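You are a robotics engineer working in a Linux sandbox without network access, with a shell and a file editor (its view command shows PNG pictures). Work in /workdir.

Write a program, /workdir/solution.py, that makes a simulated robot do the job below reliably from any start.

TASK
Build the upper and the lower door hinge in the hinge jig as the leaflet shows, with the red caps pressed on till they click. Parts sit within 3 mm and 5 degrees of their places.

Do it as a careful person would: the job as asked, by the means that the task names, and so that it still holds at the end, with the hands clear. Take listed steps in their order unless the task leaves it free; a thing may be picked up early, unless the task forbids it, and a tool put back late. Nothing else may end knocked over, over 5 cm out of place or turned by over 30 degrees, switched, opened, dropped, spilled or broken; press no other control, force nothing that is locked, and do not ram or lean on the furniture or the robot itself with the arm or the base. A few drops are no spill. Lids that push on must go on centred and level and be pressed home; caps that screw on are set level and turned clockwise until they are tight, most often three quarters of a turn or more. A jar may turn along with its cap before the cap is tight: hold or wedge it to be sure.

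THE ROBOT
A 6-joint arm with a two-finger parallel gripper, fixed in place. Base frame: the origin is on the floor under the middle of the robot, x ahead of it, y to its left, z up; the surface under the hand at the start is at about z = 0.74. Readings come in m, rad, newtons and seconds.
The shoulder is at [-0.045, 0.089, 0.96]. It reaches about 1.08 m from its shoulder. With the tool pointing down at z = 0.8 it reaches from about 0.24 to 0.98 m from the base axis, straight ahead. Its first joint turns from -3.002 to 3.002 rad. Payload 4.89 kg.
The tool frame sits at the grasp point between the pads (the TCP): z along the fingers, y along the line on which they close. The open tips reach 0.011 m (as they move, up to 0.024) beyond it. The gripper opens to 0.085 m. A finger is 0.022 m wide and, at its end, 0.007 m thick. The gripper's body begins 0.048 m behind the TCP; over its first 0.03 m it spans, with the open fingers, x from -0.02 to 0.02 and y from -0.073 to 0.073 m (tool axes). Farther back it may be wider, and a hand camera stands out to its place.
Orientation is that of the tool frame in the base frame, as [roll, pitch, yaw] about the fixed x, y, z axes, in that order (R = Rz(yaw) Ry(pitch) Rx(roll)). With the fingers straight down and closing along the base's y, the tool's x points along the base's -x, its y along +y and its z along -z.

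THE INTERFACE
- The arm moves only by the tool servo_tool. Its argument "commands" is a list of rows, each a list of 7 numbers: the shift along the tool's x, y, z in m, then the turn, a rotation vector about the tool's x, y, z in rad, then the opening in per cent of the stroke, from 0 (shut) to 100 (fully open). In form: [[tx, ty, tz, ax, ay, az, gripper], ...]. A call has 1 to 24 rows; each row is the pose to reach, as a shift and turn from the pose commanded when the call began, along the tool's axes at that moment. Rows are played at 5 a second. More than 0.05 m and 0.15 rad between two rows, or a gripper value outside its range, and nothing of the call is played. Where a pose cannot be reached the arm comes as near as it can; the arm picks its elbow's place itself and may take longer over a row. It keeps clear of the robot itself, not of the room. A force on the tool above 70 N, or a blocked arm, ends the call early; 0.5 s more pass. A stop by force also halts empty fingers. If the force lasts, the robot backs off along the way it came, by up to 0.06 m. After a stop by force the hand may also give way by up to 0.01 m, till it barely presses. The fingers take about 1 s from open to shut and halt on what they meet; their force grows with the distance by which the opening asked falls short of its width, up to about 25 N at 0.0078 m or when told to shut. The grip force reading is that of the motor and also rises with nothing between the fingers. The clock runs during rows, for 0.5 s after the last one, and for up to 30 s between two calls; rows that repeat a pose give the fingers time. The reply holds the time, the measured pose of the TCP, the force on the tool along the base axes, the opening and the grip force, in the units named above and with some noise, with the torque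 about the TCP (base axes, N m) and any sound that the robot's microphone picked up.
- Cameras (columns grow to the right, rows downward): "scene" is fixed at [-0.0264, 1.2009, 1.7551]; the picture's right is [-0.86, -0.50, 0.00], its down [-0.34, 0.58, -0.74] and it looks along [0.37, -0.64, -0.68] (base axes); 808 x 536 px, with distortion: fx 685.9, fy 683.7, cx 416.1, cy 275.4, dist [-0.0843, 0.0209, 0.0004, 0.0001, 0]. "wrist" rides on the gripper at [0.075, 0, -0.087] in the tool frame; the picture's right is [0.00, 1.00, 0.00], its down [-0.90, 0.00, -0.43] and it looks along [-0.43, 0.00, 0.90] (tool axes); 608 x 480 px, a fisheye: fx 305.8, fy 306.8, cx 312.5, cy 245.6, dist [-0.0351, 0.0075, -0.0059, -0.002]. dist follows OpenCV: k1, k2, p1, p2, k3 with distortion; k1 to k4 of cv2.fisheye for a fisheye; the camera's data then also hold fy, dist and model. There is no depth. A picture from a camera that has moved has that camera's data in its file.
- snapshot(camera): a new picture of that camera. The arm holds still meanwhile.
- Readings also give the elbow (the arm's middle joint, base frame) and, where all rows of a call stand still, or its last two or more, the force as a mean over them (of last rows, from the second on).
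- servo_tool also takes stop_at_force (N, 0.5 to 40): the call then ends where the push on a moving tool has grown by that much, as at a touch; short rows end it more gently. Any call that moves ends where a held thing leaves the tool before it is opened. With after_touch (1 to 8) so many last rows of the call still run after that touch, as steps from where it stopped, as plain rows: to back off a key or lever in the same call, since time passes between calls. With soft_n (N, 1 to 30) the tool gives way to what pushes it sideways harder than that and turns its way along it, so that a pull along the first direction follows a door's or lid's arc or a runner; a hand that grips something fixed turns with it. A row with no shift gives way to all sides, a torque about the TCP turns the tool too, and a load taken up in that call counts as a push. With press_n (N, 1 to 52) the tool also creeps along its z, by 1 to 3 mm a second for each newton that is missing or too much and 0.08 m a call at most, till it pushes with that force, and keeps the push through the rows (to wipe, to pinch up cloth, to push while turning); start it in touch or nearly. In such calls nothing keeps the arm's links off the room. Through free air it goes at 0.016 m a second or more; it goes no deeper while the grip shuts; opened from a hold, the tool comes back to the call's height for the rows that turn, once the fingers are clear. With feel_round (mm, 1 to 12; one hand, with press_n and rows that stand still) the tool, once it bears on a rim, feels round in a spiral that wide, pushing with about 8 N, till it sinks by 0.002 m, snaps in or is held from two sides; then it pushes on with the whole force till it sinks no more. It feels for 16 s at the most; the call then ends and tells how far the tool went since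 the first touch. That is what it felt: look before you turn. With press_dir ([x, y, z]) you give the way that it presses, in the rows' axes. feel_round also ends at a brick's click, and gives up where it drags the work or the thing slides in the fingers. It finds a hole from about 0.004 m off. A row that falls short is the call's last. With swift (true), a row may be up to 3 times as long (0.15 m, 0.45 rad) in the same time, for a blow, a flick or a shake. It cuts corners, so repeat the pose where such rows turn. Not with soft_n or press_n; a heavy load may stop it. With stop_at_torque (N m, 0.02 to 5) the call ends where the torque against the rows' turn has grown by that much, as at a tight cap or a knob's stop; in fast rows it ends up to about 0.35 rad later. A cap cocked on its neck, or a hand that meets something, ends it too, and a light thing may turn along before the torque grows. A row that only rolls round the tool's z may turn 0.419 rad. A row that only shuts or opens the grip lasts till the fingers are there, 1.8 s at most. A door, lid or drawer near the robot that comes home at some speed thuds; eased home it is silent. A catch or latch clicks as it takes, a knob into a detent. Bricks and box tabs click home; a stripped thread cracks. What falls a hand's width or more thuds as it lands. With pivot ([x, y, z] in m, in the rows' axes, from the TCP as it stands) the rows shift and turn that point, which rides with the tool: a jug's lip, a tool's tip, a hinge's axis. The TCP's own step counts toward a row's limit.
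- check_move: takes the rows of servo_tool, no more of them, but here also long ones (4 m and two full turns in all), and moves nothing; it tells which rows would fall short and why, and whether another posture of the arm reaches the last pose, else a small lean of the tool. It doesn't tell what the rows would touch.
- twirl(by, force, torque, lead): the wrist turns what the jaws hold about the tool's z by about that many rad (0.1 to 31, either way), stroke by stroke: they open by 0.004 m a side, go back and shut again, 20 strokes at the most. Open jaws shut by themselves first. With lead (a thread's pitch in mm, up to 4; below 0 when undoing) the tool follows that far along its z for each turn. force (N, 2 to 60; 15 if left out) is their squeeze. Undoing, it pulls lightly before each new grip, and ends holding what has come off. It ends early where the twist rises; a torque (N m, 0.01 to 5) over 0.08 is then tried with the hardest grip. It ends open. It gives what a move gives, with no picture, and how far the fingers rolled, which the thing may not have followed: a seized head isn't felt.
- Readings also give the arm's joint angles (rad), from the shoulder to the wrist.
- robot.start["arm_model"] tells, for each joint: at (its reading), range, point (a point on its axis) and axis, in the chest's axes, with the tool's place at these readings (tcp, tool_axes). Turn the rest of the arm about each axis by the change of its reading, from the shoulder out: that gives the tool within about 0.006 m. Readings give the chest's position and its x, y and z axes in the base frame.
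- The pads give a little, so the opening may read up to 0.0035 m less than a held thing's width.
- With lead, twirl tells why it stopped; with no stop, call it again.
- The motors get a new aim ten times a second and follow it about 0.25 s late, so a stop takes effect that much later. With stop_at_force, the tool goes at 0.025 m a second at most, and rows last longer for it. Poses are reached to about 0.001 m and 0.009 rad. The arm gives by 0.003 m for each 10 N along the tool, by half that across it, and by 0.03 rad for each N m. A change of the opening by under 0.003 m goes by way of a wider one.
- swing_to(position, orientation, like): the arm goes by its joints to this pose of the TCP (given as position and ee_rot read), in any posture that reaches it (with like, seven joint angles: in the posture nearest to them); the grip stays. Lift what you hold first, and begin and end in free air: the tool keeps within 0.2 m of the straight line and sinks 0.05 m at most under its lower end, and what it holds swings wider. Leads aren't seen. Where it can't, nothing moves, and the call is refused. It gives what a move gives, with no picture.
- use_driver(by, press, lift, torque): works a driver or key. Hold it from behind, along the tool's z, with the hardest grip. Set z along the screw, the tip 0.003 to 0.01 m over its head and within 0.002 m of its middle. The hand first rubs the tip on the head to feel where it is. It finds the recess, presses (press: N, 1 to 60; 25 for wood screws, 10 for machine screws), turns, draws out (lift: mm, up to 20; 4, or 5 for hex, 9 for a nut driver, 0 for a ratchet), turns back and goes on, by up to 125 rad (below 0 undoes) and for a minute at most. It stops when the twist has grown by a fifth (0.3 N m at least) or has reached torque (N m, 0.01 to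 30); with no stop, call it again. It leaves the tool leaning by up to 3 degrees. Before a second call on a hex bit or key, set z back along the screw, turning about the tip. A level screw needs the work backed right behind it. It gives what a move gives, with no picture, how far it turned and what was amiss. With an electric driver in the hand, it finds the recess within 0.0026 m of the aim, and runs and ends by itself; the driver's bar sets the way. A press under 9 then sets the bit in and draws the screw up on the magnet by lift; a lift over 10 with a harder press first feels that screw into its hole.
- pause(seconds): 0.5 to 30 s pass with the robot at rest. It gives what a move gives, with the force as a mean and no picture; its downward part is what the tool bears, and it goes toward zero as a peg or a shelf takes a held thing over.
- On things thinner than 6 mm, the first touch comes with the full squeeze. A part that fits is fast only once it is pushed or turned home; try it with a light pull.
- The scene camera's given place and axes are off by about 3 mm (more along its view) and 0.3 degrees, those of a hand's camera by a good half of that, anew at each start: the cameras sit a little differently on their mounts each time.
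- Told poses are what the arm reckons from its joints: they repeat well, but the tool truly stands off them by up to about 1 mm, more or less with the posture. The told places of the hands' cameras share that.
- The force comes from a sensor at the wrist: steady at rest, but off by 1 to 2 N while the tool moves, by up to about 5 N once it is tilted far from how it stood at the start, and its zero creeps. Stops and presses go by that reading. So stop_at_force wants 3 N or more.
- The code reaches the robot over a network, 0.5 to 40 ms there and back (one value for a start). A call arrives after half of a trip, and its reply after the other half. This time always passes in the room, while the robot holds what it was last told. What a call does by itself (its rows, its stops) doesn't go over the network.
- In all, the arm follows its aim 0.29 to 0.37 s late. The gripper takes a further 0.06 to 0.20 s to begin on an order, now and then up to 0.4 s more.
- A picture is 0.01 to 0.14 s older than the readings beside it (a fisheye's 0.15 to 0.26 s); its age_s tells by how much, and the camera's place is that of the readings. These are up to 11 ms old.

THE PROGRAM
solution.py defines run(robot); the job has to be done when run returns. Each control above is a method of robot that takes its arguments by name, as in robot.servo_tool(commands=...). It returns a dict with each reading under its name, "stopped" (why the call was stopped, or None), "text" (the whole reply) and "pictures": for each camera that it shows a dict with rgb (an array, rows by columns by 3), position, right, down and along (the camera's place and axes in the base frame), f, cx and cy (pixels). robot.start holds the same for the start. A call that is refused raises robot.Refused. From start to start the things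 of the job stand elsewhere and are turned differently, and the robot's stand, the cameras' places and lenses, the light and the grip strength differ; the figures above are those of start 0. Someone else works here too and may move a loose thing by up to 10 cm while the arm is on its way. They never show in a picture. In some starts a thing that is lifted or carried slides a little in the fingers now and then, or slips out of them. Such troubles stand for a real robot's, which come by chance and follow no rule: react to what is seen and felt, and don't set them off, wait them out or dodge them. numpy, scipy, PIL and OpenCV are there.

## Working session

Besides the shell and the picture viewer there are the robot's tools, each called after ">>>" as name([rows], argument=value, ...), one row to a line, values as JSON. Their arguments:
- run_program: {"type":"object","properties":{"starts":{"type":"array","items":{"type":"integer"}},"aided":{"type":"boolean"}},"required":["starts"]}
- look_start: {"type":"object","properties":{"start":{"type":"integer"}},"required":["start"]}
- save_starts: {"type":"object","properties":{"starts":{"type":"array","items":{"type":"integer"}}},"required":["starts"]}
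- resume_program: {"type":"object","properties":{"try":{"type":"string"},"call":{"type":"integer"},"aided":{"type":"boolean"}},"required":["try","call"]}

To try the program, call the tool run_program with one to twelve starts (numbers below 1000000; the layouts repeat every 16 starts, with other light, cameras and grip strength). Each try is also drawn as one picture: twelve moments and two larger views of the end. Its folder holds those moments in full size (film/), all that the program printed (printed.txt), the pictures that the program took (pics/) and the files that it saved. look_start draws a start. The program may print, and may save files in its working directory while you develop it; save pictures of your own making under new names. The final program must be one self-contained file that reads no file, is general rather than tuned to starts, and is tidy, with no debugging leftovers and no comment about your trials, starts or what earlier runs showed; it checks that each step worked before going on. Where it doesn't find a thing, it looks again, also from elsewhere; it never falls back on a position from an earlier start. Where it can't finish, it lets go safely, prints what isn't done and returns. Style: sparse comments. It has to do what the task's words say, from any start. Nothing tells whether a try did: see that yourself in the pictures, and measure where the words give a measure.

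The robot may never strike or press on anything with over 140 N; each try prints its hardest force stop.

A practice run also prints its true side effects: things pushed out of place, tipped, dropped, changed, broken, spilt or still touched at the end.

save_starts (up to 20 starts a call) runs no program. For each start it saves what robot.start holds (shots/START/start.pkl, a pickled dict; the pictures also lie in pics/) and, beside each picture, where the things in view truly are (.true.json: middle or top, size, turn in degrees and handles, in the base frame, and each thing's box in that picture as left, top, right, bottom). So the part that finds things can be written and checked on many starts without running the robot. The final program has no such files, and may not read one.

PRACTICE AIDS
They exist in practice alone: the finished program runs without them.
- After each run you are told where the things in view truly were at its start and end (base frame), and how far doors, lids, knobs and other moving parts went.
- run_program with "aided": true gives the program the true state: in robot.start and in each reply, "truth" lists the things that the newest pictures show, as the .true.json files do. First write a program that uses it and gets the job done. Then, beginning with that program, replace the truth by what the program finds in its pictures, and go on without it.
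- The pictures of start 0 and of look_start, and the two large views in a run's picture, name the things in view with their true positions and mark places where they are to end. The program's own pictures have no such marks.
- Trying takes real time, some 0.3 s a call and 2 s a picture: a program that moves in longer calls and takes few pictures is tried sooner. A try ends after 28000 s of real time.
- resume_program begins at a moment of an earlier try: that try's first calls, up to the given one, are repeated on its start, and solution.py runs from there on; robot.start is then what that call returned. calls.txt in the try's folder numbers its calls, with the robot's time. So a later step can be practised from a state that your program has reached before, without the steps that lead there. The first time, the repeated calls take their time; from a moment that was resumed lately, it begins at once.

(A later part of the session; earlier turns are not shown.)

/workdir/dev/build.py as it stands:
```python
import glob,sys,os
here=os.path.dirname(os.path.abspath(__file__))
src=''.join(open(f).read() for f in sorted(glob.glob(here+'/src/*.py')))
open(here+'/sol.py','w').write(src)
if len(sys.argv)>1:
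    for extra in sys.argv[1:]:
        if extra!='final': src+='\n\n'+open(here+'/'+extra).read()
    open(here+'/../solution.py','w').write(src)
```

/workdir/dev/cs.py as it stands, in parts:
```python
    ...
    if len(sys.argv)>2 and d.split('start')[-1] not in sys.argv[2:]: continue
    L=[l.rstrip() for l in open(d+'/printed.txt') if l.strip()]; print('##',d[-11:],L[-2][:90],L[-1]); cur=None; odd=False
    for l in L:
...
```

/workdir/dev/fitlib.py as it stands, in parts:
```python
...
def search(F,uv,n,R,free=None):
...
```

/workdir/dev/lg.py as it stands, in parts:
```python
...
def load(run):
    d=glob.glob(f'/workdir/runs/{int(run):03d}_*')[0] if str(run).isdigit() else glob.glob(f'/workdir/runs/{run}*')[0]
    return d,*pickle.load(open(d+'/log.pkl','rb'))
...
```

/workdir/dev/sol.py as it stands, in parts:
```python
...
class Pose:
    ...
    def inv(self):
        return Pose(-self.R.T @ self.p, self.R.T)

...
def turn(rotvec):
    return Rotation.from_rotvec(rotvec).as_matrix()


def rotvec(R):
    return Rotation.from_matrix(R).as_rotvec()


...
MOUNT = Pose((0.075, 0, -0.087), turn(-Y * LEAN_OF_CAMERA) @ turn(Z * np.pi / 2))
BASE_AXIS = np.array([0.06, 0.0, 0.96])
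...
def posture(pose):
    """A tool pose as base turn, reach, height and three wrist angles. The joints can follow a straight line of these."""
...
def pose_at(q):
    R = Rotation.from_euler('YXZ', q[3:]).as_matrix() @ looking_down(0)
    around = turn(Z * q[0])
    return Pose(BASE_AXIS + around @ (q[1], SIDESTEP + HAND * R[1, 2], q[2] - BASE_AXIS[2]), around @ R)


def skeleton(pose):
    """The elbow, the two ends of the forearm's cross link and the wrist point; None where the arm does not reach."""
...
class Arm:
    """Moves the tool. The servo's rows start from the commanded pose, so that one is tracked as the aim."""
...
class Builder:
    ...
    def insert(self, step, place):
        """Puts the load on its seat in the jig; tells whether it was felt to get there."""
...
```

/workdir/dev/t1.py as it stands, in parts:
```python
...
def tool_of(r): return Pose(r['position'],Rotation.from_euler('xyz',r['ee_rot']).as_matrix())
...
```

>>> run_program(starts=[112,113,114,115,116,119,121,125], aided=true)

```text
start 112: the program ran to its end; ended at 498 s after 220 calls; force stops 0; side effects: none; picture: runs/017_start112/film.png
truly, at the start (base frame, m): hinge pin middle [0.499, 0.728, 0.777], turned -43.0 degrees; short hinge bracket middle [0.581, -0.184, 0.76], turned 66.0 degrees; short hinge leaf middle [0.447, 0.091, 0.758], turned -147.0 degrees; flanged bush middle [0.4, 0.445, 0.748], turned 130.0 degrees; flanged bush middle [0.575, 0.523, 0.758], turned -92.0 degrees; nylon washer middle [0.643, 0.625, 0.761], turned -92.0 degrees; hinge pin middle [0.355, 0.508, 0.777], turned -76.0 degrees; long hinge bracket middle [0.645, -0.048, 0.76], turned -31.0 degrees; long hinge leaf middle [0.347, -0.055, 0.758], turned 30.0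 degrees; flanged bush middle [0.482, 0.608, 0.748], turned 30.0 degrees; flanged bush middle [0.573, 0.471, 0.758], turned -92.0 degrees; nylon washer middle [0.641, 0.573, 0.761], turned -92.0 degrees; red locking cap middle [0.37, 0.357, 0.748], turned -172.0 degrees; red locking cap middle [0.483, 0.406, 0.748], turned -97.0 degrees; leaflet middle [0.816, 0.197, 0.873], turned -90.0 degrees
truly, at the end (base frame, m): hinge pin middle [0.58, 0.34, 0.791], turned -73.0 degrees; short hinge bracket middle [0.595, 0.34, 0.78], turned -90.0 degrees; short hinge leaf middle [0.447, 0.091, 0.758], turned -147.0 degrees; flanged bush middle [0.4, 0.445, 0.748], turned 130.0 degrees; flanged bush middle [0.575, 0.523, 0.758], turned -92.0 degrees; nylon washer middle [0.643, 0.625, 0.761], turned -92.0 degrees; hinge pin middle [0.58, 0.205, 0.791], turned 78.0 degrees; long hinge bracket middle [0.604, 0.205, 0.78], turned -90.0 degrees; long hinge leaf middle [0.347, -0.055, 0.758], turned 30.0 degrees; flanged bush middle [0.482, 0.608, 0.748], turned 30.0 degrees; flanged bush middle [0.573, 0.471, 0.758], turned -92.0 degrees; nylon washer middle [0.641, 0.573, 0.761], turned -92.0 degrees; red locking cap middle [0.37, 0.357, 0.748], turned -172.0 degrees; red locking cap middle [0.483, 0.406, 0.748], turned -97.0 degrees; leaflet middle [0.816, 0.197, 0.873], turned -90.0 degrees; peg board middle [0.64, 0.547, 0.753], turned -92.0 degrees

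start 113: the program ran to its end; ended at 687 s after 262 calls; force stops 0; side effects: none; picture: runs/017_start113/film.png
truly, at the start (base frame, m): hinge pin middle [0.611, -0.406, 0.777], turned 45.0 degrees; short hinge bracket middle [0.174, -1.015, 0.76], turned -2.0 degrees; short hinge leaf middle [0.143, -0.593, 0.758], turned 139.0 degrees; flanged bush middle [0.346, -0.38, 0.748], turned -24.0 degrees; flanged bush middle [0.434, -0.492, 0.758], turned -135.0 degrees; nylon washer middle [0.554, -0.465, 0.761], turned -135.0 degrees; hinge pin middle [0.501, -0.703, 0.777], turned -67.0 degrees; long hinge bracket middle [-0.057, -0.938, 0.76], turned 24.0 degrees; long hinge leaf middle [0.055, -0.801, 0.758], turned 2.0 degrees; flanged bush middle [0.411, -0.804, 0.748], turned 96.0 degrees; flanged bush middle [0.397, -0.529, 0.758], turned -135.0 degrees; nylon washer middle [0.517, -0.501, 0.761], turned -135.0 degrees; red locking cap middle [0.694, -0.571, 0.748], turned 129.0 degrees; red locking cap middle [0.5, -0.312, 0.748], turned -18.0 degrees; peg board middle [0.499, -0.52, 0.753], turned -135.0 degrees
truly, at the end (base frame, m): hinge pin middle [0.214, -0.467, 0.748], turned -10.0 degrees; short hinge bracket middle [0.343, -0.64, 0.78], turned -136.0 degrees; short hinge leaf middle [0.143, -0.593, 0.758], turned 140.0 degrees; flanged bush middle [0.346, -0.38, 0.748], turned -24.0 degrees; flanged bush middle [0.434, -0.492, 0.758], turned -135.0 degrees; nylon washer middle [0.554, -0.465, 0.761], turned -135.0 degrees; hinge pin middle [0.332, -0.629, 0.791], turned -81.0 degrees; long hinge bracket middle [0.196, -0.601, 0.76], turned -144.0 degrees; long hinge leaf middle [0.055, -0.801, 0.758], turned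 2.0 degrees; flanged bush middle [0.411, -0.804, 0.748], turned 96.0 degrees; flanged bush middle [0.397, -0.529, 0.758], turned -135.0 degrees; nylon washer middle [0.517, -0.501, 0.761], turned -135.0 degrees; red locking cap middle [0.694, -0.571, 0.748], turned 129.0 degrees; red locking cap middle [0.5, -0.312, 0.748], turned -18.0 degrees; peg board middle [0.499, -0.52, 0.753], turned -135.0 degrees

start 114: the program ran to its end; ended at 624 s after 248 calls; force stops 0; side effects: none; picture: runs/017_start114/film.png
truly, at the start (base frame, m): hinge pin middle [0.346, 0.694, 0.777], turned 82.0 degrees; short hinge bracket middle [0.729, 0.366, 0.76], turned 76.0 degrees; short hinge leaf middle [0.46, 0.053, 0.758], turned -38.0 degrees; flanged bush middle [0.691, 0.451, 0.748], turned 44.0 degrees; flanged bush middle [0.555, 0.559, 0.758], turned -90.0 degrees; nylon washer middle [0.62, 0.663, 0.761], turned -90.0 degrees; hinge pin middle [0.761, 0.489, 0.777], turned -22.0 degrees; long hinge bracket middle [0.679, 0.028, 0.76], turned 172.0 degrees; long hinge leaf middle [0.731, 0.132, 0.758], turned -165.0 degrees; flanged bush middle [0.649, 0.758, 0.748], turned -91.0 degrees; flanged bush middle [0.555, 0.507, 0.758], turned -90.0 degrees; nylon washer middle [0.62, 0.611, 0.761], turned -90.0 degrees; red locking cap middle [0.441, 0.47, 0.748], turned 12.0 degrees; red locking cap middle [0.692, 0.689, 0.758], turned -171.0 degrees
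truly, at the end (base frame, m): hinge pin middle [0.58, 0.255, 0.791], turned 36.0 degrees; short hinge bracket middle [0.595, 0.39, 0.78], turned -90.0 degrees; short hinge leaf middle [0.46, 0.053, 0.758], turned -38.0 degrees; flanged bush middle [0.691, 0.451, 0.748], turned 44.0 degrees; flanged bush middle [0.555, 0.559, 0.758], turned -90.0 degrees; nylon washer middle [0.62, 0.663, 0.761], turned -90.0 degrees; hinge pin middle [0.58, 0.39, 0.791], turned -44.0 degrees; long hinge bracket middle [0.605, 0.255, 0.78], turned -90.0 degrees; long hinge leaf middle [0.731, 0.132, 0.758], turned -165.0 degrees; flanged bush middle [0.649, 0.758, 0.748], turned -91.0 degrees; flanged bush middle [0.555, 0.507, 0.758], turned -90.0 degrees; nylon washer middle [0.62, 0.611, 0.761], turned -90.0 degrees; red locking cap middle [0.441, 0.47, 0.748], turned 12.0 degrees; red locking cap middle [0.692, 0.689, 0.758], turned -171.0 degrees; leaflet middle [0.943, 0.366, 0.873], turned -88.0 degrees; peg board middle [0.62, 0.585, 0.753], turned -90.0 degrees

start 115: the program ran to its end; ended at 527 s after 200 calls; force stops 0; side effects: none; picture: runs/017_start115/film.png
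truly, at the start (base frame, m): hinge pin middle [0.5, 0.38, 0.777], turned -154.0 degrees; short hinge bracket middle [0.618, -0.089, 0.76], turned -97.0 degrees; short hinge leaf middle [0.476, 0.15, 0.758], turned -164.0 degrees; flanged bush middle [0.501, 0.241, 0.748], turned -35.0 degrees; flanged bush middle [0.617, 0.426, 0.758], turned -85.0 degrees; nylon washer middle [0.673, 0.535, 0.761], turned -85.0 degrees; hinge pin middle [0.736, 0.305, 0.748], turned 9.0 degrees; long hinge bracket middle [0.722, -0.183, 0.76], turned -15.0 degrees; long hinge leaf middle [0.49, -0.122, 0.758], turned 57.0 degrees; flanged bush middle [0.552, 0.073, 0.748], turned 76.0 degrees; flanged bush middle [0.621, 0.375, 0.758], turned -85.0 degrees; nylon washer middle [0.677, 0.483, 0.761], turned -85.0 degrees; red locking cap middle [0.953, 0.378, 0.748], turned 94.0 degrees; red locking cap middle [0.773, 0.21, 0.748], turned -157.0 degrees; leaflet middle [0.927, 0.093, 0.873], turned -82.0 degrees
truly, at the end (base frame, m): hinge pin middle [0.63, 0.105, 0.791], turned 32.0 degrees; short hinge bracket middle [0.645, 0.24, 0.78], turned -90.0 degrees; short hinge leaf middle [0.476, 0.15, 0.758], turned -164.0 degrees; flanged bush middle [0.402, 0.228, 0.748], turned -35.0 degrees; flanged bush middle [0.617, 0.426, 0.758], turned -85.0 degrees; nylon washer middle [0.673, 0.535, 0.761], turned -85.0 degrees; hinge pin middle [0.63, 0.24, 0.791], turned 4.0 degrees; long hinge bracket middle [0.655, 0.105, 0.78], turned -91.0 degrees; long hinge leaf middle [0.49, -0.122, 0.758], turned 57.0 degrees; flanged bush middle [0.552, 0.073, 0.748], turned 76.0 degrees; flanged bush middle [0.621, 0.375, 0.758], turned -85.0 degrees; nylon washer middle [0.677, 0.483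, 0.761], turned -85.0 degrees; red locking cap middle [0.953, 0.378, 0.748], turned 94.0 degrees; red locking cap middle [0.773, 0.21, 0.748], turned -157.0 degrees; leaflet middle [0.941, 0.095, 0.873], turned -85.0 degrees; peg board middle [0.679, 0.457, 0.753], turned -85.0 degrees

start 116: the program ran to its end; ended at 1038 s after 311 calls; force stops 0; side effects: none; picture: runs/017_start116/film.png
truly, at the start (base frame, m): hinge pin middle [0.541, 0.422, 0.777], turned 46.0 degrees; short hinge bracket middle [0.543, 0.017, 0.76], turned 103.0 degrees; short hinge leaf middle [0.772, 0.302, 0.758], turned 48.0 degrees; flanged bush middle [0.602, 0.698, 0.758], turned 143.0 degrees; flanged bush middle [0.611, 0.564, 0.758], turned -89.0 degrees; nylon washer middle [0.675, 0.669, 0.761], turned -89.0 degrees; hinge pin middle [0.673, 0.749, 0.777], turned -57.0 degrees; long hinge bracket middle [0.55, -0.117, 0.76], turned 95.0 degrees; long hinge leaf middle [0.471, 0.278, 0.758], turned -38.0 degrees; flanged bush middle [0.473, 0.511, 0.748], turned 21.0 degrees; flanged bush middle [0.611, 0.513, 0.758], turned -89.0 degrees; nylon washer middle [0.675, 0.617, 0.761], turned -89.0 degrees; red locking cap middle [0.75, 0.623, 0.758], turned 109.0 degrees; red locking cap middle [0.515, 0.582, 0.748], turned -49.0 degrees
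truly, at the end (base frame, m): hinge pin middle [0.63, 0.39, 0.791], turned -146.0 degrees; short hinge bracket middle [0.645, 0.39, 0.78], turned -90.0 degrees; short hinge leaf middle [0.772, 0.302, 0.758], turned 48.0 degrees; flanged bush middle [0.602, 0.698, 0.758], turned 143.0 degrees; flanged bush middle [0.611, 0.564, 0.758], turned -89.0 degrees; nylon washer middle [0.675, 0.669, 0.761], turned -89.0 degrees; hinge pin middle [0.595, 0.26, 0.761], turned -105.0 degrees; long hinge bracket middle [0.482, 0.193, 0.751], turned 13.0 degrees; long hinge leaf middle [0.471, 0.278, 0.758], turned -38.0 degrees; flanged bush middle [0.473, 0.511, 0.748], turned 21.0 degrees; flanged bush middle [0.611, 0.513, 0.758], turned -89.0 degrees; nylon washer middle [0.675, 0.617, 0.761], turned -89.0 degrees; red locking cap middle [0.75, 0.623, 0.758], turned 109.0 degrees; red locking cap middle [0.515, 0.582, 0.748], turned -49.0 degrees; peg board middle [0.675, 0.591, 0.753], turned -89.0 degrees

start 119: the program ran to its end; ended at 295 s after 144 calls; force stops 0; side effects: none; picture: runs/017_start119/film.png
truly, at the start (base frame, m): hinge pin middle [0.706, 0.501, 0.787], turned 47.0 degrees; short hinge bracket middle [0.374, -0.114, 0.76], turned 99.0 degrees; short hinge leaf middle [0.363, 0.066, 0.758], turned -89.0 degrees; flanged bush middle [0.426, 0.307, 0.748], turned -75.0 degrees; flanged bush middle [0.555, 0.409, 0.758], turned -90.0 degrees; nylon washer middle [0.62, 0.513, 0.761], turned -90.0 degrees; hinge pin middle [0.738, 0.087, 0.777], turned 67.0 degrees; long hinge bracket middle [0.57, -0.183, 0.76], turned 117.0 degrees; long hinge leaf middle [0.525, -0.283, 0.758], turned 72.0 degrees; flanged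 bush middle [0.753, 0.313, 0.748], turned 126.0 degrees; flanged bush middle [0.555, 0.357, 0.758], turned -90.0 degrees; nylon washer middle [0.62, 0.461, 0.761], turned -90.0 degrees; red locking cap middle [0.798, 0.559, 0.748], turned 51.0 degrees; red locking cap middle [0.451, 0.388, 0.748], turned -110.0 degrees; peg board middle [0.62, 0.435, 0.753], turned -90.0 degrees; leaflet middle [0.902, 0.173, 0.873], turned -96.0 degrees
truly, at the end (base frame, m): hinge pin middle [0.58, 0.105, 0.791], turned -71.0 degrees; short hinge bracket middle [0.596, 0.24, 0.78], turned -90.0 degrees; short hinge leaf middle [0.363, 0.066, 0.758], turned -89.0 degrees; flanged bush middle [0.426, 0.307, 0.748], turned -75.0 degrees; flanged bush middle [0.555, 0.409, 0.758], turned -90.0 degrees; nylon washer middle [0.62, 0.513, 0.761], turned -90.0 degrees; hinge pin middle [0.58, 0.24, 0.791], turned 82.0 degrees; long hinge bracket middle [0.605, 0.106, 0.78], turned -90.0 degrees; long hinge leaf middle [0.525, -0.283, 0.758], turned 72.0 degrees; flanged bush middle [0.753, 0.313, 0.748], turned 126.0 degrees; flanged bush middle [0.555, 0.357, 0.758], turned -90.0 degrees; nylon washer middle [0.62, 0.461, 0.761], turned -90.0 degrees; red locking cap middle [0.798, 0.559, 0.748], turned 51.0 degrees; red locking cap middle [0.451, 0.388, 0.748], turned -110.0 degrees; leaflet middle [0.909, 0.174, 0.873], turned -94.0 degrees; peg board middle [0.62, 0.435, 0.753], turned -90.0 degrees

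start 121: the program ran to its end; ended at 562 s after 238 calls; force stops 0; side effects: none; picture: runs/017_start121/film.png
truly, at the start (base frame, m): hinge pin middle [0.758, 0.015, 0.777], turned -68.0 degrees; short hinge bracket middle [0.712, -0.243, 0.76], turned 121.0 degrees; short hinge leaf middle [0.639, -0.154, 0.758], turned -66.0 degrees; flanged bush middle [0.762, 0.54, 0.748], turned 54.0 degrees; flanged bush middle [0.618, 0.34, 0.758], turned -86.0 degrees; nylon washer middle [0.676, 0.448, 0.761], turned -86.0 degrees; hinge pin middle [0.376, 0.351, 0.777], turned 37.0 degrees; long hinge bracket middle [0.875, -0.189, 0.76], turned 18.0 degrees; long hinge leaf middle [0.455, -0.303, 0.758], turned -46.0 degrees; flanged bush middle [0.533, 0.124, 0.748], turned -2.0 degrees; flanged bush middle [0.622, 0.288, 0.758], turned -86.0 degrees; nylon washer middle [0.68, 0.396, 0.761], turned -86.0 degrees; red locking cap middle [0.756, 0.1, 0.748], turned 63.0 degrees; red locking cap middle [0.392, 0.161, 0.748], turned 1.0 degrees
truly, at the end (base frame, m): hinge pin middle [0.63, 0.19, 0.791], turned -53.0 degrees; short hinge bracket middle [0.646, 0.19, 0.78], turned -90.0 degrees; short hinge leaf middle [0.639, -0.154, 0.758], turned -66.0 degrees; flanged bush middle [0.762, 0.54, 0.748], turned 54.0 degrees; flanged bush middle [0.618, 0.34, 0.758], turned -86.0 degrees; nylon washer middle [0.676, 0.448, 0.761], turned -86.0 degrees; hinge pin middle [0.63, 0.055, 0.791], turned -5.0 degrees; long hinge bracket middle [0.656, 0.055, 0.78], turned -90.0 degrees; long hinge leaf middle [0.455, -0.303, 0.758], turned -46.0 degrees; flanged bush middle [0.533, 0.124, 0.748], turned -2.0 degrees; flanged bush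 middle [0.622, 0.288, 0.758], turned -86.0 degrees; nylon washer middle [0.68, 0.396, 0.761], turned -86.0 degrees; red locking cap middle [0.756, 0.1, 0.748], turned 63.0 degrees; red locking cap middle [0.392, 0.161, 0.748], turned 1.0 degrees; leaflet middle [0.943, 0.108, 0.873], turned -96.0 degrees; peg board middle [0.682, 0.37, 0.753], turned -86.0 degrees

start 125: the program ran to its end; ended at 540 s after 219 calls; force stops 0; side effects: none; picture: runs/017_start125/film.png
truly, at the start (base frame, m): hinge pin middle [0.808, 0.372, 0.777], turned -86.0 degrees; short hinge bracket middle [0.536, -0.187, 0.76], turned -41.0 degrees; short hinge leaf middle [0.617, -0.326, 0.758], turned 167.0 degrees; flanged bush middle [0.463, 0.11, 0.748], turned 90.0 degrees; flanged bush middle [0.548, 0.348, 0.758], turned -93.0 degrees; nylon washer middle [0.619, 0.449, 0.761], turned -93.0 degrees; hinge pin middle [0.708, 0.066, 0.777], turned -145.0 degrees; long hinge bracket middle [0.774, -0.185, 0.76], turned 44.0 degrees; long hinge leaf middle [0.387, 0.006, 0.758], turned 128.0 degrees; flanged bush middle [0.419, 0.361, 0.748], turned 129.0 degrees; flanged bush middle [0.546, 0.296, 0.758], turned -93.0 degrees; nylon washer middle [0.616, 0.397, 0.761], turned -93.0 degrees; red locking cap middle [0.607, 0.297, 0.758], turned -24.0 degrees; red locking cap middle [0.72, 0.184, 0.748], turned -114.0 degrees; peg board middle [0.615, 0.371, 0.753], turned -93.0 degrees
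truly, at the end (base frame, m): hinge pin middle [0.58, 0.19, 0.791], turned -11.0 degrees; short hinge bracket middle [0.596, 0.189, 0.78], turned -90.0 degrees; short hinge leaf middle [0.617, -0.326, 0.758], turned 167.0 degrees; flanged bush middle [0.463, 0.11, 0.748], turned 90.0 degrees; flanged bush middle [0.548, 0.348, 0.758], turned -93.0 degrees; nylon washer middle [0.619, 0.449, 0.761], turned -93.0 degrees; hinge pin middle [0.58, 0.055, 0.791], turned -74.0 degrees; long hinge bracket middle [0.606, 0.054, 0.78], turned -90.0 degrees; long hinge leaf middle [0.387, 0.006, 0.758], turned 128.0 degrees; flanged bush middle [0.419, 0.361, 0.748], turned 129.0 degrees; flanged bush middle [0.546, 0.296, 0.758], turned -93.0 degrees; nylon washer middle [0.616, 0.397, 0.761], turned -93.0 degrees; red locking cap middle [0.607, 0.297, 0.758], turned -24.0 degrees; red locking cap middle [0.72, 0.184, 0.748], turned -114.0 degrees; leaflet middle [0.876, 0.12, 0.873], turned -91.0 degrees; peg board middle [0.615, 0.371, 0.753], turned -93.0 degrees
```

```bash
cd /workdir/dev; sed -i 's/L\[-2\]\[:90\]/[l for l in L if l.startswith(("Stopped","Both","All","System"))][-1][:90]/' cs.py; python cs.py 17 | cut -c1-520
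```

```text
## 17_start112 SystemError: BRACKETS DONE [220   498s] cpu 101 rss 246
  31: drop pin [-68 0 127 ] seek43/0 jig OK 57
  87: drop pin [ 22 -111 131 ] seek100/L spot seek117/0 jig OK 130
  142: drop short bracket [-24 -60 143 ] seek154/2 spot seek169/2 spot seek185/0 jig OK 201
## 17_start113 Stopped: row 1 steps farther than a row can; nothing moved. Not done: pin of the lower hin [260   687s] cpu 245 rss 238
  46: drop pin [67 0 91 ] seek58/1 spot seek72/1 !73:was held up on its way seek81/1 REFUSED servo !84:was held up on its way !85:was held up on its way seek92/1 !97: fingers met something !99:was held up on its way !100:was held up on its way seek107/1 spot seek121/1 spot seek135/1 jig OK 150
  177: drop short bracket [-112 -74 112 ] seek189/0 jig OK 203
  215: drop long bracket [ 67 65 126 ] seek228/L spot seek244/1 jig REFUSED servo !254:was held up on its way !255:was held up on its way !256:was held up on its way
## 17_start114 SystemError: BRACKETS DONE [248   624s] cpu 199 rss 277
  31: drop pin [-68 0 91 ] seek43/1(e14,t-5) jig !51:too far in the fingers seek70/0 jig OK 83
  111: drop short bracket [-67 43 143 ] S seek135/1 spot seek150/1 spot seek164/2 spot seek180/0 jig OK 196
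  206: drop long bracket [ 68 33 117 ] S seek231/0 jig OK 247
## 17_start115 SystemError: BRACKETS DONE [200   527s] cpu 175 rss 229
  31: drop pin [-97 -25 162 ] seek43/1 jig OK 58
  101: drop short bracket [-36 -25 143 ] seek113/L spot seek129/4 spot seek143/0 jig OK 159
  169: drop long bracket [ 68 33 117 ] seek182/0 jig OK 199
## 17_start116 Stopped: at the pin of the lower hinge, it is nowhere to be seen. Not done: pin of the low [311  1038s] cpu 664 rss 314
  66: drop short bracket [-68 44 126 ] seek78/1(e4,t2) spot seek93/1 !97: fingers met something seek104/1 jig OK 120
  165: drop long bracket [ 67 33 117 ] S S !199: is nowhere to be seen S S !231: is nowhere to be seen S S !269: is nowhere to be seen S S !301: is nowhere to be seen
## 17_start119 SystemError: BRACKETS DONE [144   294s] cpu 59 rss 224
  47: drop pin [67 0 91 ] seek59/1(e3,t-5) !61:no longer where it was seek73/1(e3,t-5) jig OK 86
  115: drop long bracket [ 68 33 133 ] seek127/0 jig OK 143
## 17_start121 SystemError: BRACKETS DONE [238   562s] cpu 139 rss 257
  32: drop pin [-67 -0 91 ] seek46/0 jig OK 59
  83: drop pin [ 82 -15 87 ] seek96/1(e3,t-5) jig OK 111
  121: drop short bracket [ 33 181 112 ] seek140/2 spot seek155/2 spot seek171/0 jig STOP stopped  !178:ipped from the fingers seek189/0 STOP stopped  !195:ipped from the fingers seek206/0 jig OK 220
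## 17_start125 SystemError: BRACKETS DONE [219   540s] cpu 151 rss 244
  31: drop pin [-67 -0 126 ] seek44/0 jig OK 57
  83: drop pin [ 82 -105 159 ] seek95/1(e4,t-19) jig seek119/1 jig OK 133
  143: drop short bracket [ -9 -95 112 ] seek155/L spot seek170/2 spot seek185/0 jig STOP stopped  OK 201
```

```bash
cd /workdir/dev; grep -v '^\s*$' ../runs/017_start113/printed.txt | cut -c1-230 | awk -F'[][ ]+' '($2>=58 && $2<=107) || ($2>=244)'; python lg.py 017_start113 72 86 .05;  python lg.py 017_start113 248 262 .05
```

```text
[ 58   133s] seek pin/1 (146.8,-663.1,747.9) y-20.9 t95.2 q0.66 ERR [1.2 0.1 0.1] tilt -0 <6.8s>
[ 64   154s] take plan c3.84 w10 pick (159.8,-668.0,765.6) y159.3 t180.0 o24 SPOT (220.1,-461.6,765.6) y165.0 t180.0 gap 9.6 
[ 66   157s] in hand [-0.3  0.   0.2] 0.1deg q0.46 ERR [ 1.2 -0.  -0.1] tilt 0
[ 68   160s] lower short -0.1 off [ 0.3 -0.2] f[ 0.3 -0.3  0.7] 
[ 70   164s] work_on NOT YET <13.0s>
[ 72   166s] seek pin/1 (207.0,-456.6,747.8) y-13.7 t95.3 q0.64 ERR [ 1.  -0.4  0.2] tilt -0 <3.7s>
[ 73   173s] TROUBLE in travel the arm was held up on its way
[ 79   184s] look_round pin/1 (207.6,-457.2,747.8) y-14.9 t95.3 q0.74 <5.6s>
[ 79   184s] recover RECOVERED <5.6s>
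[ 81   192s] seek pin/1 (207.0,-456.8,747.9) y-14.0 t95.2 q0.69 ERR [ 1.  -0.2  0.1] tilt -0 <4.3s>
[ 82   202s] REFUSED servo_tool row 1 steps farther than a row can; nothing moved
[ 84   205s] TROUBLE in travel the arm was held up on its way
[ 85   206s] TROUBLE in travel the arm was held up on its way
[ 85   206s] find_in_jig pin lower: None ERR [95.1 96.   0.1] tilt -0 
[ 85   206s] inspect perched False 
[ 89   212s] look_round pin/1 (206.7,-457.2,748.0) y-13.6 t95.2 q0.72 <7.2s>
[ 89   212s] recover RECOVERED <7.3s>
[ 92   229s] seek pin/1 (206.9,-456.7,747.9) y-13.9 t95.3 q0.69 ERR [ 1.1 -0.3  0.1] tilt -0 <6.9s>
[ 97   246s] TROUBLE in take the fingers met something
[ 99   249s] TROUBLE in travel the arm was held up on its way
[100   250s] TROUBLE in travel the arm was held up on its way
[100   250s] find_in_jig pin lower: None ERR [95.1 96.   0.1] tilt -0 
[100   250s] inspect perched False 
[105   260s] look_round pin/1 (207.5,-456.8,747.9) y-13.5 t95.2 q0.70 <11.4s>
[105   260s] recover RECOVERED <11.5s>
[107   275s] seek pin/1 (207.3,-456.9,747.9) y-13.9 t95.3 q0.65 ERR [ 0.7 -0.1  0.1] tilt -0 <6.4s>
[244   642s] seek pin/1 (207.3,-459.3,747.9) y134.9 t95.3 q0.61 ERR [-1.3  1.3  0.1] tilt -0 <16.0s>
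[251   673s] take plan c2.60 w10 pick (230.0,-482.0,765.9) y135.1 t134.9 o24 jig (222.1,-710.2,821.2) y135.1 t129.8 gap 10.1 
[252   677s] REFUSED servo_tool row 1 steps farther than a row can; nothing moved
[254   679s] TROUBLE in travel the arm was held up on its way
[255   680s] TROUBLE in travel the arm was held up on its way
[256   681s] TROUBLE in travel the arm was held up on its way
Stopped: row 1 steps farther than a row can; nothing moved. Not done: pin of the lower hinge, bracket of the lower hinge, bush of the upper hinge, bush of the lower hinge, leaf of the upper hinge, leaf of the lower hinge, top bush
[260   687s] cpu 245 rss 238
72 snap look_at | 
73 t173 rows11  [ 192.8 -429.5  811.7] [-177.4   36.4  177.6] f [0.4, -1.0, -0.6] gap 23.5  
74 t174 rows5  [ 193.  -429.4  811.6] [-177.4   36.4  177.6] f [0.1, -1.5, -0.1] gap 23.5  
75 t176 rows8  [ 242.1 -432.6  902.7] [-179.6    0.3  176. ] f [-0.3, -0.3, -0.5] gap 85.2  
76 snap look_at | pin [ 208 -457  748] y83 t95
77 t181 rows21  [ 188.8 -402.8  901.9] [ 1.797e+02 -1.000e-01  1.770e+01] f [0.7, -0.6, 0.2] gap 85.2  
78 t184 rows12  [ 166.1 -387.2  901.8] [ 1.80e+02 -1.00e-01 -5.77e+01] f [0.2, -0.8, 0.1] gap 85.2  
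79 snap look_at | 
80 t192 rows9  [ 150.2 -381.7  848.6] [-179.8    0.    -6.3] f [0.6, 0.1, 0.3] gap 85.2  
81 snap look_at | 
82 t202 rows21  [ 187.7 -431.7  813.9] [153.9  23.7 120.6] f [0.3, -0.1, -0.2] gap 23.5  
83 t203 rows5  [ 187.7 -431.8  814. ] [153.9  23.7 120.5] f [0.1, -0.1, -0.5] gap 23.5  
84 t205 rows16  [ 187.7 -431.8  814. ] [153.9  23.7 120.5] f [0.2, 0.0, -0.7] gap 85.2  
85 t206 rows15  [ 187.7 -431.8  814. ] [153.9  23.7 120.5] f [-0.1, 0.0, -0.5] gap 85.2  
86 t208 rows7  [ 221.9 -469.3  901.3] [-1.797e+02 -1.000e-01  1.316e+02] f [0.3, -0.5, -0.3] gap 85.2  
248 t668 rows2  [ 229.3 -482.5  793.8] [179.8 -46.2 134.6] f [0.8, -2.1, 0.9] gap 24.0  
249 t670 rows2 {'stop_at_force': 6} [ 229.3 -482.4  764.2] [-179.8  -46.6  134.3] f [1.2, -1.2, 1.4] gap 24.0  
250 t671 rows3  [ 229.4 -482.5  764.4] [-179.8  -46.6  134.3] f [2.0, -1.9, 1.6] gap 10.1  
251 t673 rows6  [ 229.5 -482.2  840. ] [-179.8  -46.6  134.3] f [1.7, -1.7, -0.6] gap 10.1  
252 t677 rows21  [ 172.3 -564.7  879.7] [175.4  45.4 130.7] f [0.6, -0.2, -1.1] gap 10.1  
253 t678 rows4  [ 172.6 -565.   883.5] [175.4  45.3 130.7] f [-0.3, -0.3, -1.4] gap 10.1  
254 t679 rows8  [ 174.2 -526.2  883.3] [176.4  46.  137.2] f [0.5, -1.0, -1.4] gap 10.1  
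255 t680 rows7  [ 174.3 -526.3  883.3] [176.4  46.  137.2] f [0.3, -0.7, -1.4] gap 10.1  
256 t681 rows7  [ 174.3 -526.3  883.3] [176.4  46.  137.2] f [0.4, -0.5, -1.4] gap 10.1  
257 t682 rows17 {'stop_at_force': 5} [ 174.2 -525.5  868.1] [176.4  46.  137.2] f [0.2, -0.1, -1.1] gap 10.1  
258 t684 rows3  [ 174.2 -525.5  868. ] [176.4  46.  137.2] f [0.7, -0.1, -0.2] gap 23.5  
259 t686 rows4  [ 174.3 -525.7  870.5] [176.4  46.  137.2] f [0.1, -0.5, -0.6] gap 23.5  
260 t687 rows3  [ 174.1 -525.5  888.3] [176.5  46.  137.2] f [0.6, 0.0, -1.1] gap 23.5  Traceback (most recent call last):
  File "/workdir/dev/lg.py", line 23, in <module>
    n,k,r=log[i-1]
          ~~~^^^^^
IndexError: list index out of range
```

```bash
cd /workdir/dev; cat > /tmp/q.py <<'E'
import sys; sys.path.insert(0,'/workdir/dev')
from lg import *
d,log,views,start=load('017_start113')
for i in (73,82,84,85,252,254,255):
    n,k,r=log[i-1]; print(i,r['text'][:700].replace('\n',' | '))
    print('    posture',posture(tool_of(r)).round(2))
print([k for k in start.keys()]); print(start['arm_model'])
E
python /tmp/q.py
```

```text
73 t: 173.0 | position: [0.1928, -0.4295, 0.8117] | ee_rot: [-3.096, 0.635, 3.1] | force: [0.4, -1.0, -0.6] | torque: [0.04, -0.01, 0.12] | finger_gap: 0.0235 | grip_force: 0.2 | joint angles: [-1.927, 0.262, 0.0, 2.398, 2.487, 0.955, -1.923] | elbow: [0.0278, -0.1051, 1.3711] | out of reach, approached as far as the arm can: row 8 (row 8: the arm would meet the robot's body; short by 0.011 m and 0.105 rad) | joints allow a turn about the tool's z of: [4.887, -1.047] | chest position: [0.0, -0.0001, 0.96] | chest axes: [[1.0, -0.0001, 0.0], [0.0001, 1.0, 0.0], [0.0, 0.0, 1.0]]
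    posture [-1.93  0.36  0.81  0.17  0.62  1.92]
82 t: 202.0 | position: [0.1877, -0.4317, 0.8139] | ee_rot: [2.686, 0.414, 2.105] | force: [0.3, -0.1, -0.2] | torque: [-0.05, 0.03, 0.03] | finger_gap: 0.0235 | grip_force: 0.1 | joint angles: [-1.923, 0.248, 0.0, 2.402, 2.513, 0.979, -1.025] | elbow: [0.031, -0.1, 1.372] | out of reach, approached as far as the arm can: row 19 (row 19: the arm would meet the robot's body; short by 0.003 m and 0.087 rad) | joints allow a turn about the tool's z of: [4.014, -1.92] | chest position: [0.0, -0.0001, 0.96] | chest axes: [[1.0, 0.0, 0.0], [0.0, 1.0, 0.0], [0.0, 0.0, 1.0]]
    posture [-1.92  0.36  0.81  0.14  0.59  1.03]
84 t: 204.6 | position: [0.1877, -0.4318, 0.814] | ee_rot: [2.686, 0.414, 2.103] | force: [0.2, 0.0, -0.7] | torque: [-0.06, -0.02, 0.03] | finger_gap: 0.0852 | grip_force: 0.0 | joint angles: [-1.923, 0.246, 0.0, 2.402, 2.513, 0.979, -1.025] | elbow: [0.031, -0.1, 1.372] | out of reach, approached as far as the arm can: row 1 (row 1: the arm would meet the robot's body; short by 0.032 m and 0.0 rad) | joints allow a turn about the tool's z of: [4.014, -1.92] | chest position: [0.0, -0.0001, 0.96] | chest axes: [[1.0, 0.0, 0.0], [0.0, 1.0, 0.0], [0.0, 0.0, 1.0]]
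    posture [-1.92  0.36  0.81  0.14  0.59  1.02]
85 t: 205.5 | position: [0.1877, -0.4318, 0.814] | ee_rot: [2.686, 0.414, 2.103] | force: [-0.1, 0.0, -0.5] | torque: [-0.07, -0.04, 0.03] | finger_gap: 0.0852 | grip_force: 0.0 | joint angles: [-1.923, 0.246, 0.0, 2.402, 2.513, 0.979, -1.025] | elbow: [0.031, -0.1, 1.372] | out of reach, approached as far as the arm can: row 1 (row 1: the arm would meet the robot's body; short by 0.032 m and 0.0 rad) | joints allow a turn about the tool's z of: [4.014, -1.92] | chest position: [0.0, -0.0001, 0.96] | chest axes: [[1.0, 0.0, 0.0], [0.0, 1.0, 0.0], [0.0, 0.0, 1.0]]
    posture [-1.92  0.36  0.81  0.14  0.59  1.02]
252 t: 676.8 | position: [0.1723, -0.5647, 0.8797] | ee_rot: [3.061, 0.792, 2.281] | force: [0.6, -0.2, -1.1] | torque: [-0.11, 0.09, 0.01] | finger_gap: 0.0101 | grip_force: 26.6 | joint angles: [-1.908, 0.361, 0.0, 2.292, 3.04, 0.857, -0.934] | elbow: [0.0169, -0.1439, 1.3571] | out of reach, approached as far as the arm can: row 14 (row 14: the arm would meet the robot's body; short by 0.011 m and 0.105 rad) | joints allow a turn about the tool's z of: [3.84, -2.094] | chest position: [0.0, -0.0001, 0.96] | chest axes: [[1.0, 0.0, 0.0], [0.0, 1.0, 0.0], [0.0, 0.0, 1.0]]
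    posture [-1.91  0.5   0.88 -0.39  0.71  0.93]
254 t: 679.4 | position: [0.1742, -0.5262, 0.8833] | ee_rot: [3.079, 0.803, 2.394] | force: [0.5, -1.0, -1.4] | torque: [-0.05, 0.01, 0.09] | finger_gap: 0.0101 | grip_force: 27.3 | joint angles: [-1.951, 0.276, 0.0, 2.37, 2.925, 0.806, -1.119] | elbow: [0.0229, -0.11, 1.3689] | out of reach, approached as far as the arm can: row 2 (row 2: the arm would meet the robot's body; short by 0.041 m and 0.105 rad) | joints allow a turn about the tool's z of: [4.189, -1.92] | chest position: [0.0, -0.0001, 0.96] | chest axes: [[1.0, 0.0, 0.0], [0.0, 1.0, 0.0], [0.0, 0.0, 1.0]]
    posture [-1.95  0.45  0.88 -0.28  0.77  1.12]
255 t: 680.3 | position: [0.1743, -0.5263, 0.8833] | ee_rot: [3.079, 0.803, 2.394] | force: [0.3, -0.7, -1.4] | torque: [-0.08, -0.01, 0.08] | finger_gap: 0.0101 | grip_force: 27.0 | joint angles: [-1.951, 0.278, 0.0, 2.372, 2.927, 0.806, -1.119] | elbow: [0.0229, -0.11, 1.3689] | out of reach, approached as far as the arm can: row 1 (row 1: the arm would meet the robot's body; short by 0.04 m and 0.105 rad) | joints allow a turn about the tool's z of: [4.189, -1.92] | chest position: [0.0, -0.0001, 0.96] | chest axes: [[1.0, 0.0, 0.0], [0.0, 1.0, 0.0], [0.0, 0.0, 1.0]]
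    posture [-1.95  0.45  0.88 -0.28  0.77  1.12]
['stopped', 'text', 't', 'position', 'ee_rot', 'force', 'torque', 'finger_gap', 'grip_force', 'joint angles', 'elbow', 'chest position', 'chest axes', 'truth', 'pictures', 'arm_model']
{'at': [-1.42785, -0.17541, 0.0, 1.84865, 1.67395, 1.57097, -1.4275], 'range': [[-2.96706, 2.96706], [-1.65806, 1.95477], [0.0, 0.0], [0.03491, 2.86234], [-1.15192, 4.76475], [-2.96706, 2.96706], [-3.05433, 3.05433]], 'point': [[0.06, 0.0, 0.0], [0.1966, 0.0197, 0.0], [0.1966, 0.0197, 0.0], [0.0564, 0.0744, 0.4185], [0.1119, -0.3116, 0.3784], [0.2376, -0.2935, 0.3784], [0.2519, -0.3925, 0.2784]], 'axis': [[0.0, 0.0, 1.0], [0.9898, 0.1424, 0.0], [0.0, 0.0, 0.0], [0.9898, 0.1424, 0.0], [-0.9898, -0.1424, 0.0], [-0.1424, 0.9898, -0.0006], [-0.0001, -0.0006, -1.0]], 'slides': [False, False, False, False, False, False, False], 'tcp': [0.2518, -0.3926, 0.1364], 'tool_axes': [[-1.0, 0.0003, 0.0001], [0.0003, 1.0, -0.0006], [-0.0001, -0.0006, -1.0]]}
```

```bash
cd /workdir/dev; cat > /tmp/q.py <<'E'
import sys; sys.path.insert(0,'/workdir/dev')
from lg import *
d,log,views,start=load('017_start113')
for i in (73,82,252,254):
    n,k,r=log[i-1]; T=tool_of(r); q=posture(T); back=turn(-Z*q[0])
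    S=(skeleton(T)-BASE_AXIS)@back.T
    print(i,r['joint angles'],'\n  elbow',S[0].round(3),'j0',S[1].round(3),'j1',S[2].round(3),'wrist',S[3].round(3),'tcp',(back@(T.p-BASE_AXIS)).round(3),'cam',(back@(T(MOUNT.p)-BASE_AXIS)).round(3), 'base frame j0',(skeleton(T)[1]).round(3))
import re
for run in sorted(glob.glob('/workdir/runs/0[01]*')):
    try: d,log,views,start=load(run.split('/')[-1])
    except Exception as e: continue
    for i,(n,k,r) in enumerate(log):
        if 'out of reach' in r['text'] and 'start113' not in run: print(run[-13:],i+1,r['joint angles'],re.search('out of reach.*',r['text'])[0][-90:])
E
python /tmp/q.py; ls ../runs/017_start113/film | head -20
```

```text
73 [-1.927, 0.262, 0.0, 2.398, 2.487, 0.955, -1.923] 
  elbow [ 0.11  -0.     0.411] j0 [0.292 0.    0.063] j1 [0.292 0.134 0.063] wrist [0.39  0.134 0.046] tcp [ 0.357  0.274 -0.148] cam [ 0.387  0.166 -0.123] base frame j0 [-0.041 -0.274  1.023]
82 [-1.923, 0.248, 0.0, 2.402, 2.513, 0.979, -1.025] 
  elbow [ 0.104 -0.     0.412] j0 [0.289 0.    0.066] j1 [0.289 0.134 0.066] wrist [0.388 0.134 0.053] tcp [ 0.361  0.269 -0.146] cam [ 0.327  0.167 -0.105] base frame j0 [-0.04  -0.271  1.026]
252 [-1.908, 0.361, 0.0, 2.292, 3.04, 0.857, -0.934] 
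  elbow [ 0.15  -0.     0.398] j0 [ 0.334 -0.     0.051] j1 [0.334 0.134 0.051] wrist [0.427 0.134 0.089] tcp [ 0.496  0.292 -0.08 ] cam [ 0.445  0.19  -0.073] base frame j0 [-0.05  -0.316  1.011]
254 [-1.951, 0.276, 0.0, 2.37, 2.925, 0.806, -1.119] 
  elbow [0.116 0.    0.409] j0 [0.302 0.    0.063] j1 [0.302 0.134 0.063] wrist [0.398 0.134 0.091] tcp [ 0.446  0.302 -0.077] cam [ 0.41   0.193 -0.07 ] base frame j0 [-0.052 -0.28   1.023]
s/008_start32 144 [-0.6, -0.075, 0.0, 2.779, 2.702, 1.573, 0.443]  arm can: row 1 (row 1: the arm would meet the robot's body; short by 0.011 m and 0.0 rad)
s/008_start32 151 [-0.604, -0.087, 0.0, 2.784, 2.698, 1.569, 0.44]  arm can: row 1 (row 1: the arm would meet the robot's body; short by 0.011 m and 0.0 rad)
s/008_start32 158 [-0.604, -0.087, 0.0, 2.779, 2.69, 1.569, 0.431]  arm can: row 1 (row 1: the arm would meet the robot's body; short by 0.012 m and 0.0 rad)
s/008_start32 165 [-0.607, -0.082, 0.0, 2.779, 2.693, 1.567, 0.426]  arm can: row 1 (row 1: the arm would meet the robot's body; short by 0.011 m and 0.0 rad)
s/008_start32 172 [-0.599, -0.059, 0.0, 2.786, 2.726, 1.573, 0.445]  arm can: row 1 (row 1: the arm would meet the robot's body; short by 0.009 m and 0.0 rad)
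s/008_start32 179 [-0.606, -0.082, 0.0, 2.782, 2.698, 1.567, 0.438]  arm can: row 1 (row 1: the arm would meet the robot's body; short by 0.011 m and 0.0 rad)
s/008_start32 186 [-0.597, -0.082, 0.0, 2.779, 2.695, 1.574, 0.445]  arm can: row 1 (row 1: the arm would meet the robot's body; short by 0.012 m and 0.0 rad)
s/008_start32 193 [-0.604, -0.056, 0.0, 2.786, 2.728, 1.569, 0.438]  arm can: row 1 (row 1: the arm would meet the robot's body; short by 0.007 m and 0.0 rad)
00_0s.png
01_28s.png
02_68s.png
03_86s.png
04_115s.png
05_166s.png
06_224s.png
07_292s.png
08_368s.png
09_436s.png
10_552s.png
11_687s.png
```

View /workdir/runs/017_start113/film/11_687s.png

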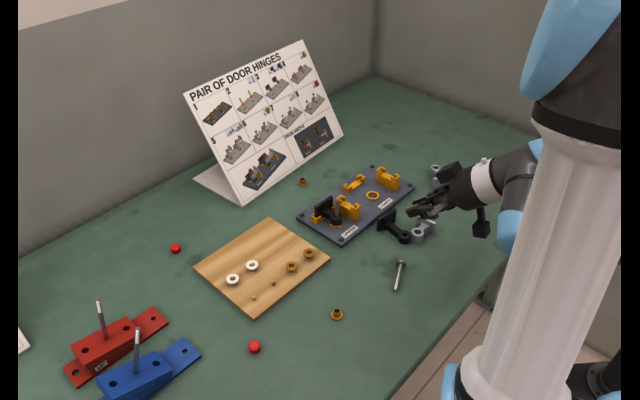

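```bash
cd /workdir/dev; cat > probe.py <<'E'
import pickle
def run(robot):
    arm=Arm(robot); rng=np.random.default_rng(int(abs(arm.pose.p[1])*1e4)); out=[]; q0=posture(arm.pose)
    while len(out)<700:
        q=rng.uniform([-2.6,0.25,0.77,-1.05,-1.05,-2.9],[2.0,0.7,0.98,1.05,1.05,2.9]); T=pose_at(q)
        if skeleton(T) is None or T.R[2,2]>-0.48: continue
        safe=np.array([q[0],0.6,1.0,0,0,q[5]]); a=q0.copy(); a[1:5]=safe[1:5]
        qs=[a]+[a+t*(safe-a) for t in np.linspace(0,1,9)[1:]]+[safe+t*(q-safe) for t in np.linspace(0,1,7)[1:]]
        rows=[[*map(float,s.p),*map(float,rotvec(s.R)),100] for s in (arm.pose.inv()@pose_at(x) for x in qs)]
        try: t=robot.check_move(commands=rows)['text']
        except robot.Refused as e: t='REFUSED '+str(e)
        out.append((q,t))
        if len(out)<4: print(q,t)
    pickle.dump(out,open('probe.pkl','wb'))
E
python build.py probe.py
```

```text
(no output)
```

>>> run_program(starts=[113,112], aided=true)

```text
start 113: the program ran to its end; ended at 5 s after 700 calls; force stops 0; side effects: none; picture: runs/018_start113/film.png
truly, at the start (base frame, m): hinge pin middle [0.611, -0.406, 0.777], turned 45.0 degrees; short hinge bracket middle [0.174, -1.015, 0.76], turned -2.0 degrees; short hinge leaf middle [0.143, -0.593, 0.758], turned 139.0 degrees; flanged bush middle [0.346, -0.38, 0.748], turned -24.0 degrees; flanged bush middle [0.434, -0.492, 0.758], turned -135.0 degrees; nylon washer middle [0.554, -0.465, 0.761], turned -135.0 degrees; hinge pin middle [0.501, -0.703, 0.777], turned -67.0 degrees; long hinge bracket middle [-0.057, -0.938, 0.76], turned 24.0 degrees; long hinge leaf middle [0.055, -0.801, 0.758], turned 2.0 degrees; flanged bush middle [0.411, -0.804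, 0.748], turned 96.0 degrees; flanged bush middle [0.397, -0.529, 0.758], turned -135.0 degrees; nylon washer middle [0.517, -0.501, 0.761], turned -135.0 degrees; red locking cap middle [0.694, -0.571, 0.748], turned 129.0 degrees; red locking cap middle [0.5, -0.312, 0.748], turned -18.0 degrees; peg board middle [0.499, -0.52, 0.753], turned -135.0 degrees
truly, at the end (base frame, m): hinge pin middle [0.611, -0.406, 0.777], turned 45.0 degrees; short hinge bracket middle [0.174, -1.015, 0.76], turned -2.0 degrees; short hinge leaf middle [0.143, -0.593, 0.758], turned 139.0 degrees; flanged bush middle [0.346, -0.38, 0.748], turned -24.0 degrees; flanged bush middle [0.434, -0.492, 0.758], turned -135.0 degrees; nylon washer middle [0.554, -0.465, 0.761], turned -135.0 degrees; hinge pin middle [0.501, -0.703, 0.777], turned -67.0 degrees; long hinge bracket middle [-0.057, -0.938, 0.76], turned 24.0 degrees; long hinge leaf middle [0.055, -0.801, 0.758], turned 2.0 degrees; flanged bush middle [0.411, -0.804, 0.748], turned 96.0 degrees; flanged bush middle [0.397, -0.529, 0.758], turned -135.0 degrees; nylon washer middle [0.517, -0.501, 0.761], turned -135.0 degrees; red locking cap middle [0.694, -0.571, 0.748], turned 129.0 degrees; red locking cap middle [0.5, -0.312, 0.748], turned -18.0 degrees; peg board middle [0.499, -0.52, 0.753], turned -135.0 degrees
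[-1.59016861  0.43046949  0.96608176 -0.20339363  0.50429737 -0.19794175] every row is in reach
[-1.96490477  0.44731583  0.79866403  0.21646412  0.85597384  2.70627564] would fall short: row 9, 10, 11, 12, 13, 14, 15 (row 9: the arm would meet the robot's body; short by 0.04 m and 0.087 rad; no clear posture reaches the last pose from here; it does with the tool turned by [0.052, 0.262, -0.017] rad about the base axes)
[ 1.71941555  0.55084562  0.89600687  0.17861568 -0.82346536  0.09947916] every row is in reach

start 112: the program ran to its end; ended at 27 s after 700 calls; force stops 0; side effects: none; picture: runs/018_start112/film.png
truly, at the start (base frame, m): hinge pin middle [0.499, 0.728, 0.777], turned -43.0 degrees; short hinge bracket middle [0.581, -0.184, 0.76], turned 66.0 degrees; short hinge leaf middle [0.447, 0.091, 0.758], turned -147.0 degrees; flanged bush middle [0.4, 0.445, 0.748], turned 130.0 degrees; flanged bush middle [0.575, 0.523, 0.758], turned -92.0 degrees; nylon washer middle [0.643, 0.625, 0.761], turned -92.0 degrees; hinge pin middle [0.355, 0.508, 0.777], turned -76.0 degrees; long hinge bracket middle [0.645, -0.048, 0.76], turned -31.0 degrees; long hinge leaf middle [0.347, -0.055, 0.758], turned 30.0 degrees; flanged bush middle [0.482, 0.608, 0.748], turned 30.0 degrees; flanged bush middle [0.573, 0.471, 0.758], turned -92.0 degrees; nylon washer middle [0.641, 0.573, 0.761], turned -92.0 degrees; red locking cap middle [0.37, 0.357, 0.748], turned -172.0 degrees; red locking cap middle [0.483, 0.406, 0.748], turned -97.0 degrees; leaflet middle [0.816, 0.197, 0.873], turned -90.0 degrees
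truly, at the end (base frame, m): hinge pin middle [0.499, 0.728, 0.777], turned -43.0 degrees; short hinge bracket middle [0.581, -0.184, 0.76], turned 66.0 degrees; short hinge leaf middle [0.447, 0.091, 0.758], turned -147.0 degrees; flanged bush middle [0.4, 0.445, 0.748], turned 130.0 degrees; flanged bush middle [0.575, 0.523, 0.758], turned -92.0 degrees; nylon washer middle [0.643, 0.625, 0.761], turned -92.0 degrees; hinge pin middle [0.355, 0.508, 0.777], turned -76.0 degrees; long hinge bracket middle [0.645, -0.048, 0.76], turned -31.0 degrees; long hinge leaf middle [0.347, -0.055, 0.758], turned 30.0 degrees; flanged bush middle [0.482, 0.608, 0.748], turned 30.0 degrees; flanged bush middle [0.573, 0.471, 0.758], turned -92.0 degrees; nylon washer middle [0.641, 0.573, 0.761], turned -92.0 degrees; red locking cap middle [0.37, 0.357, 0.748], turned -172.0 degrees; red locking cap middle [0.483, 0.406, 0.748], turned -97.0 degrees; leaflet middle [0.816, 0.197, 0.873], turned -90.0 degrees
[-2.36476236  0.53631129  0.80031666 -0.06700562 -0.76225894  2.00375775] would fall short: row 8, 9, 10, 11, 12, 13, 14, 15 (row 8: the arm would meet the robot's body; short by 0.098 m and 0.017 rad; no clear posture reaches the last pose from here; it does with the tool turned by [-0.105, 0.401, 0.332] rad about the base axes)
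[ 0.76431089  0.57184971  0.92042373 -0.72293116  0.43501395 -0.74222995] every row is in reach
[-0.20553708  0.26461869  0.78005981  0.05466905 -0.8265108  -1.4580221 ] every row is in reach
```

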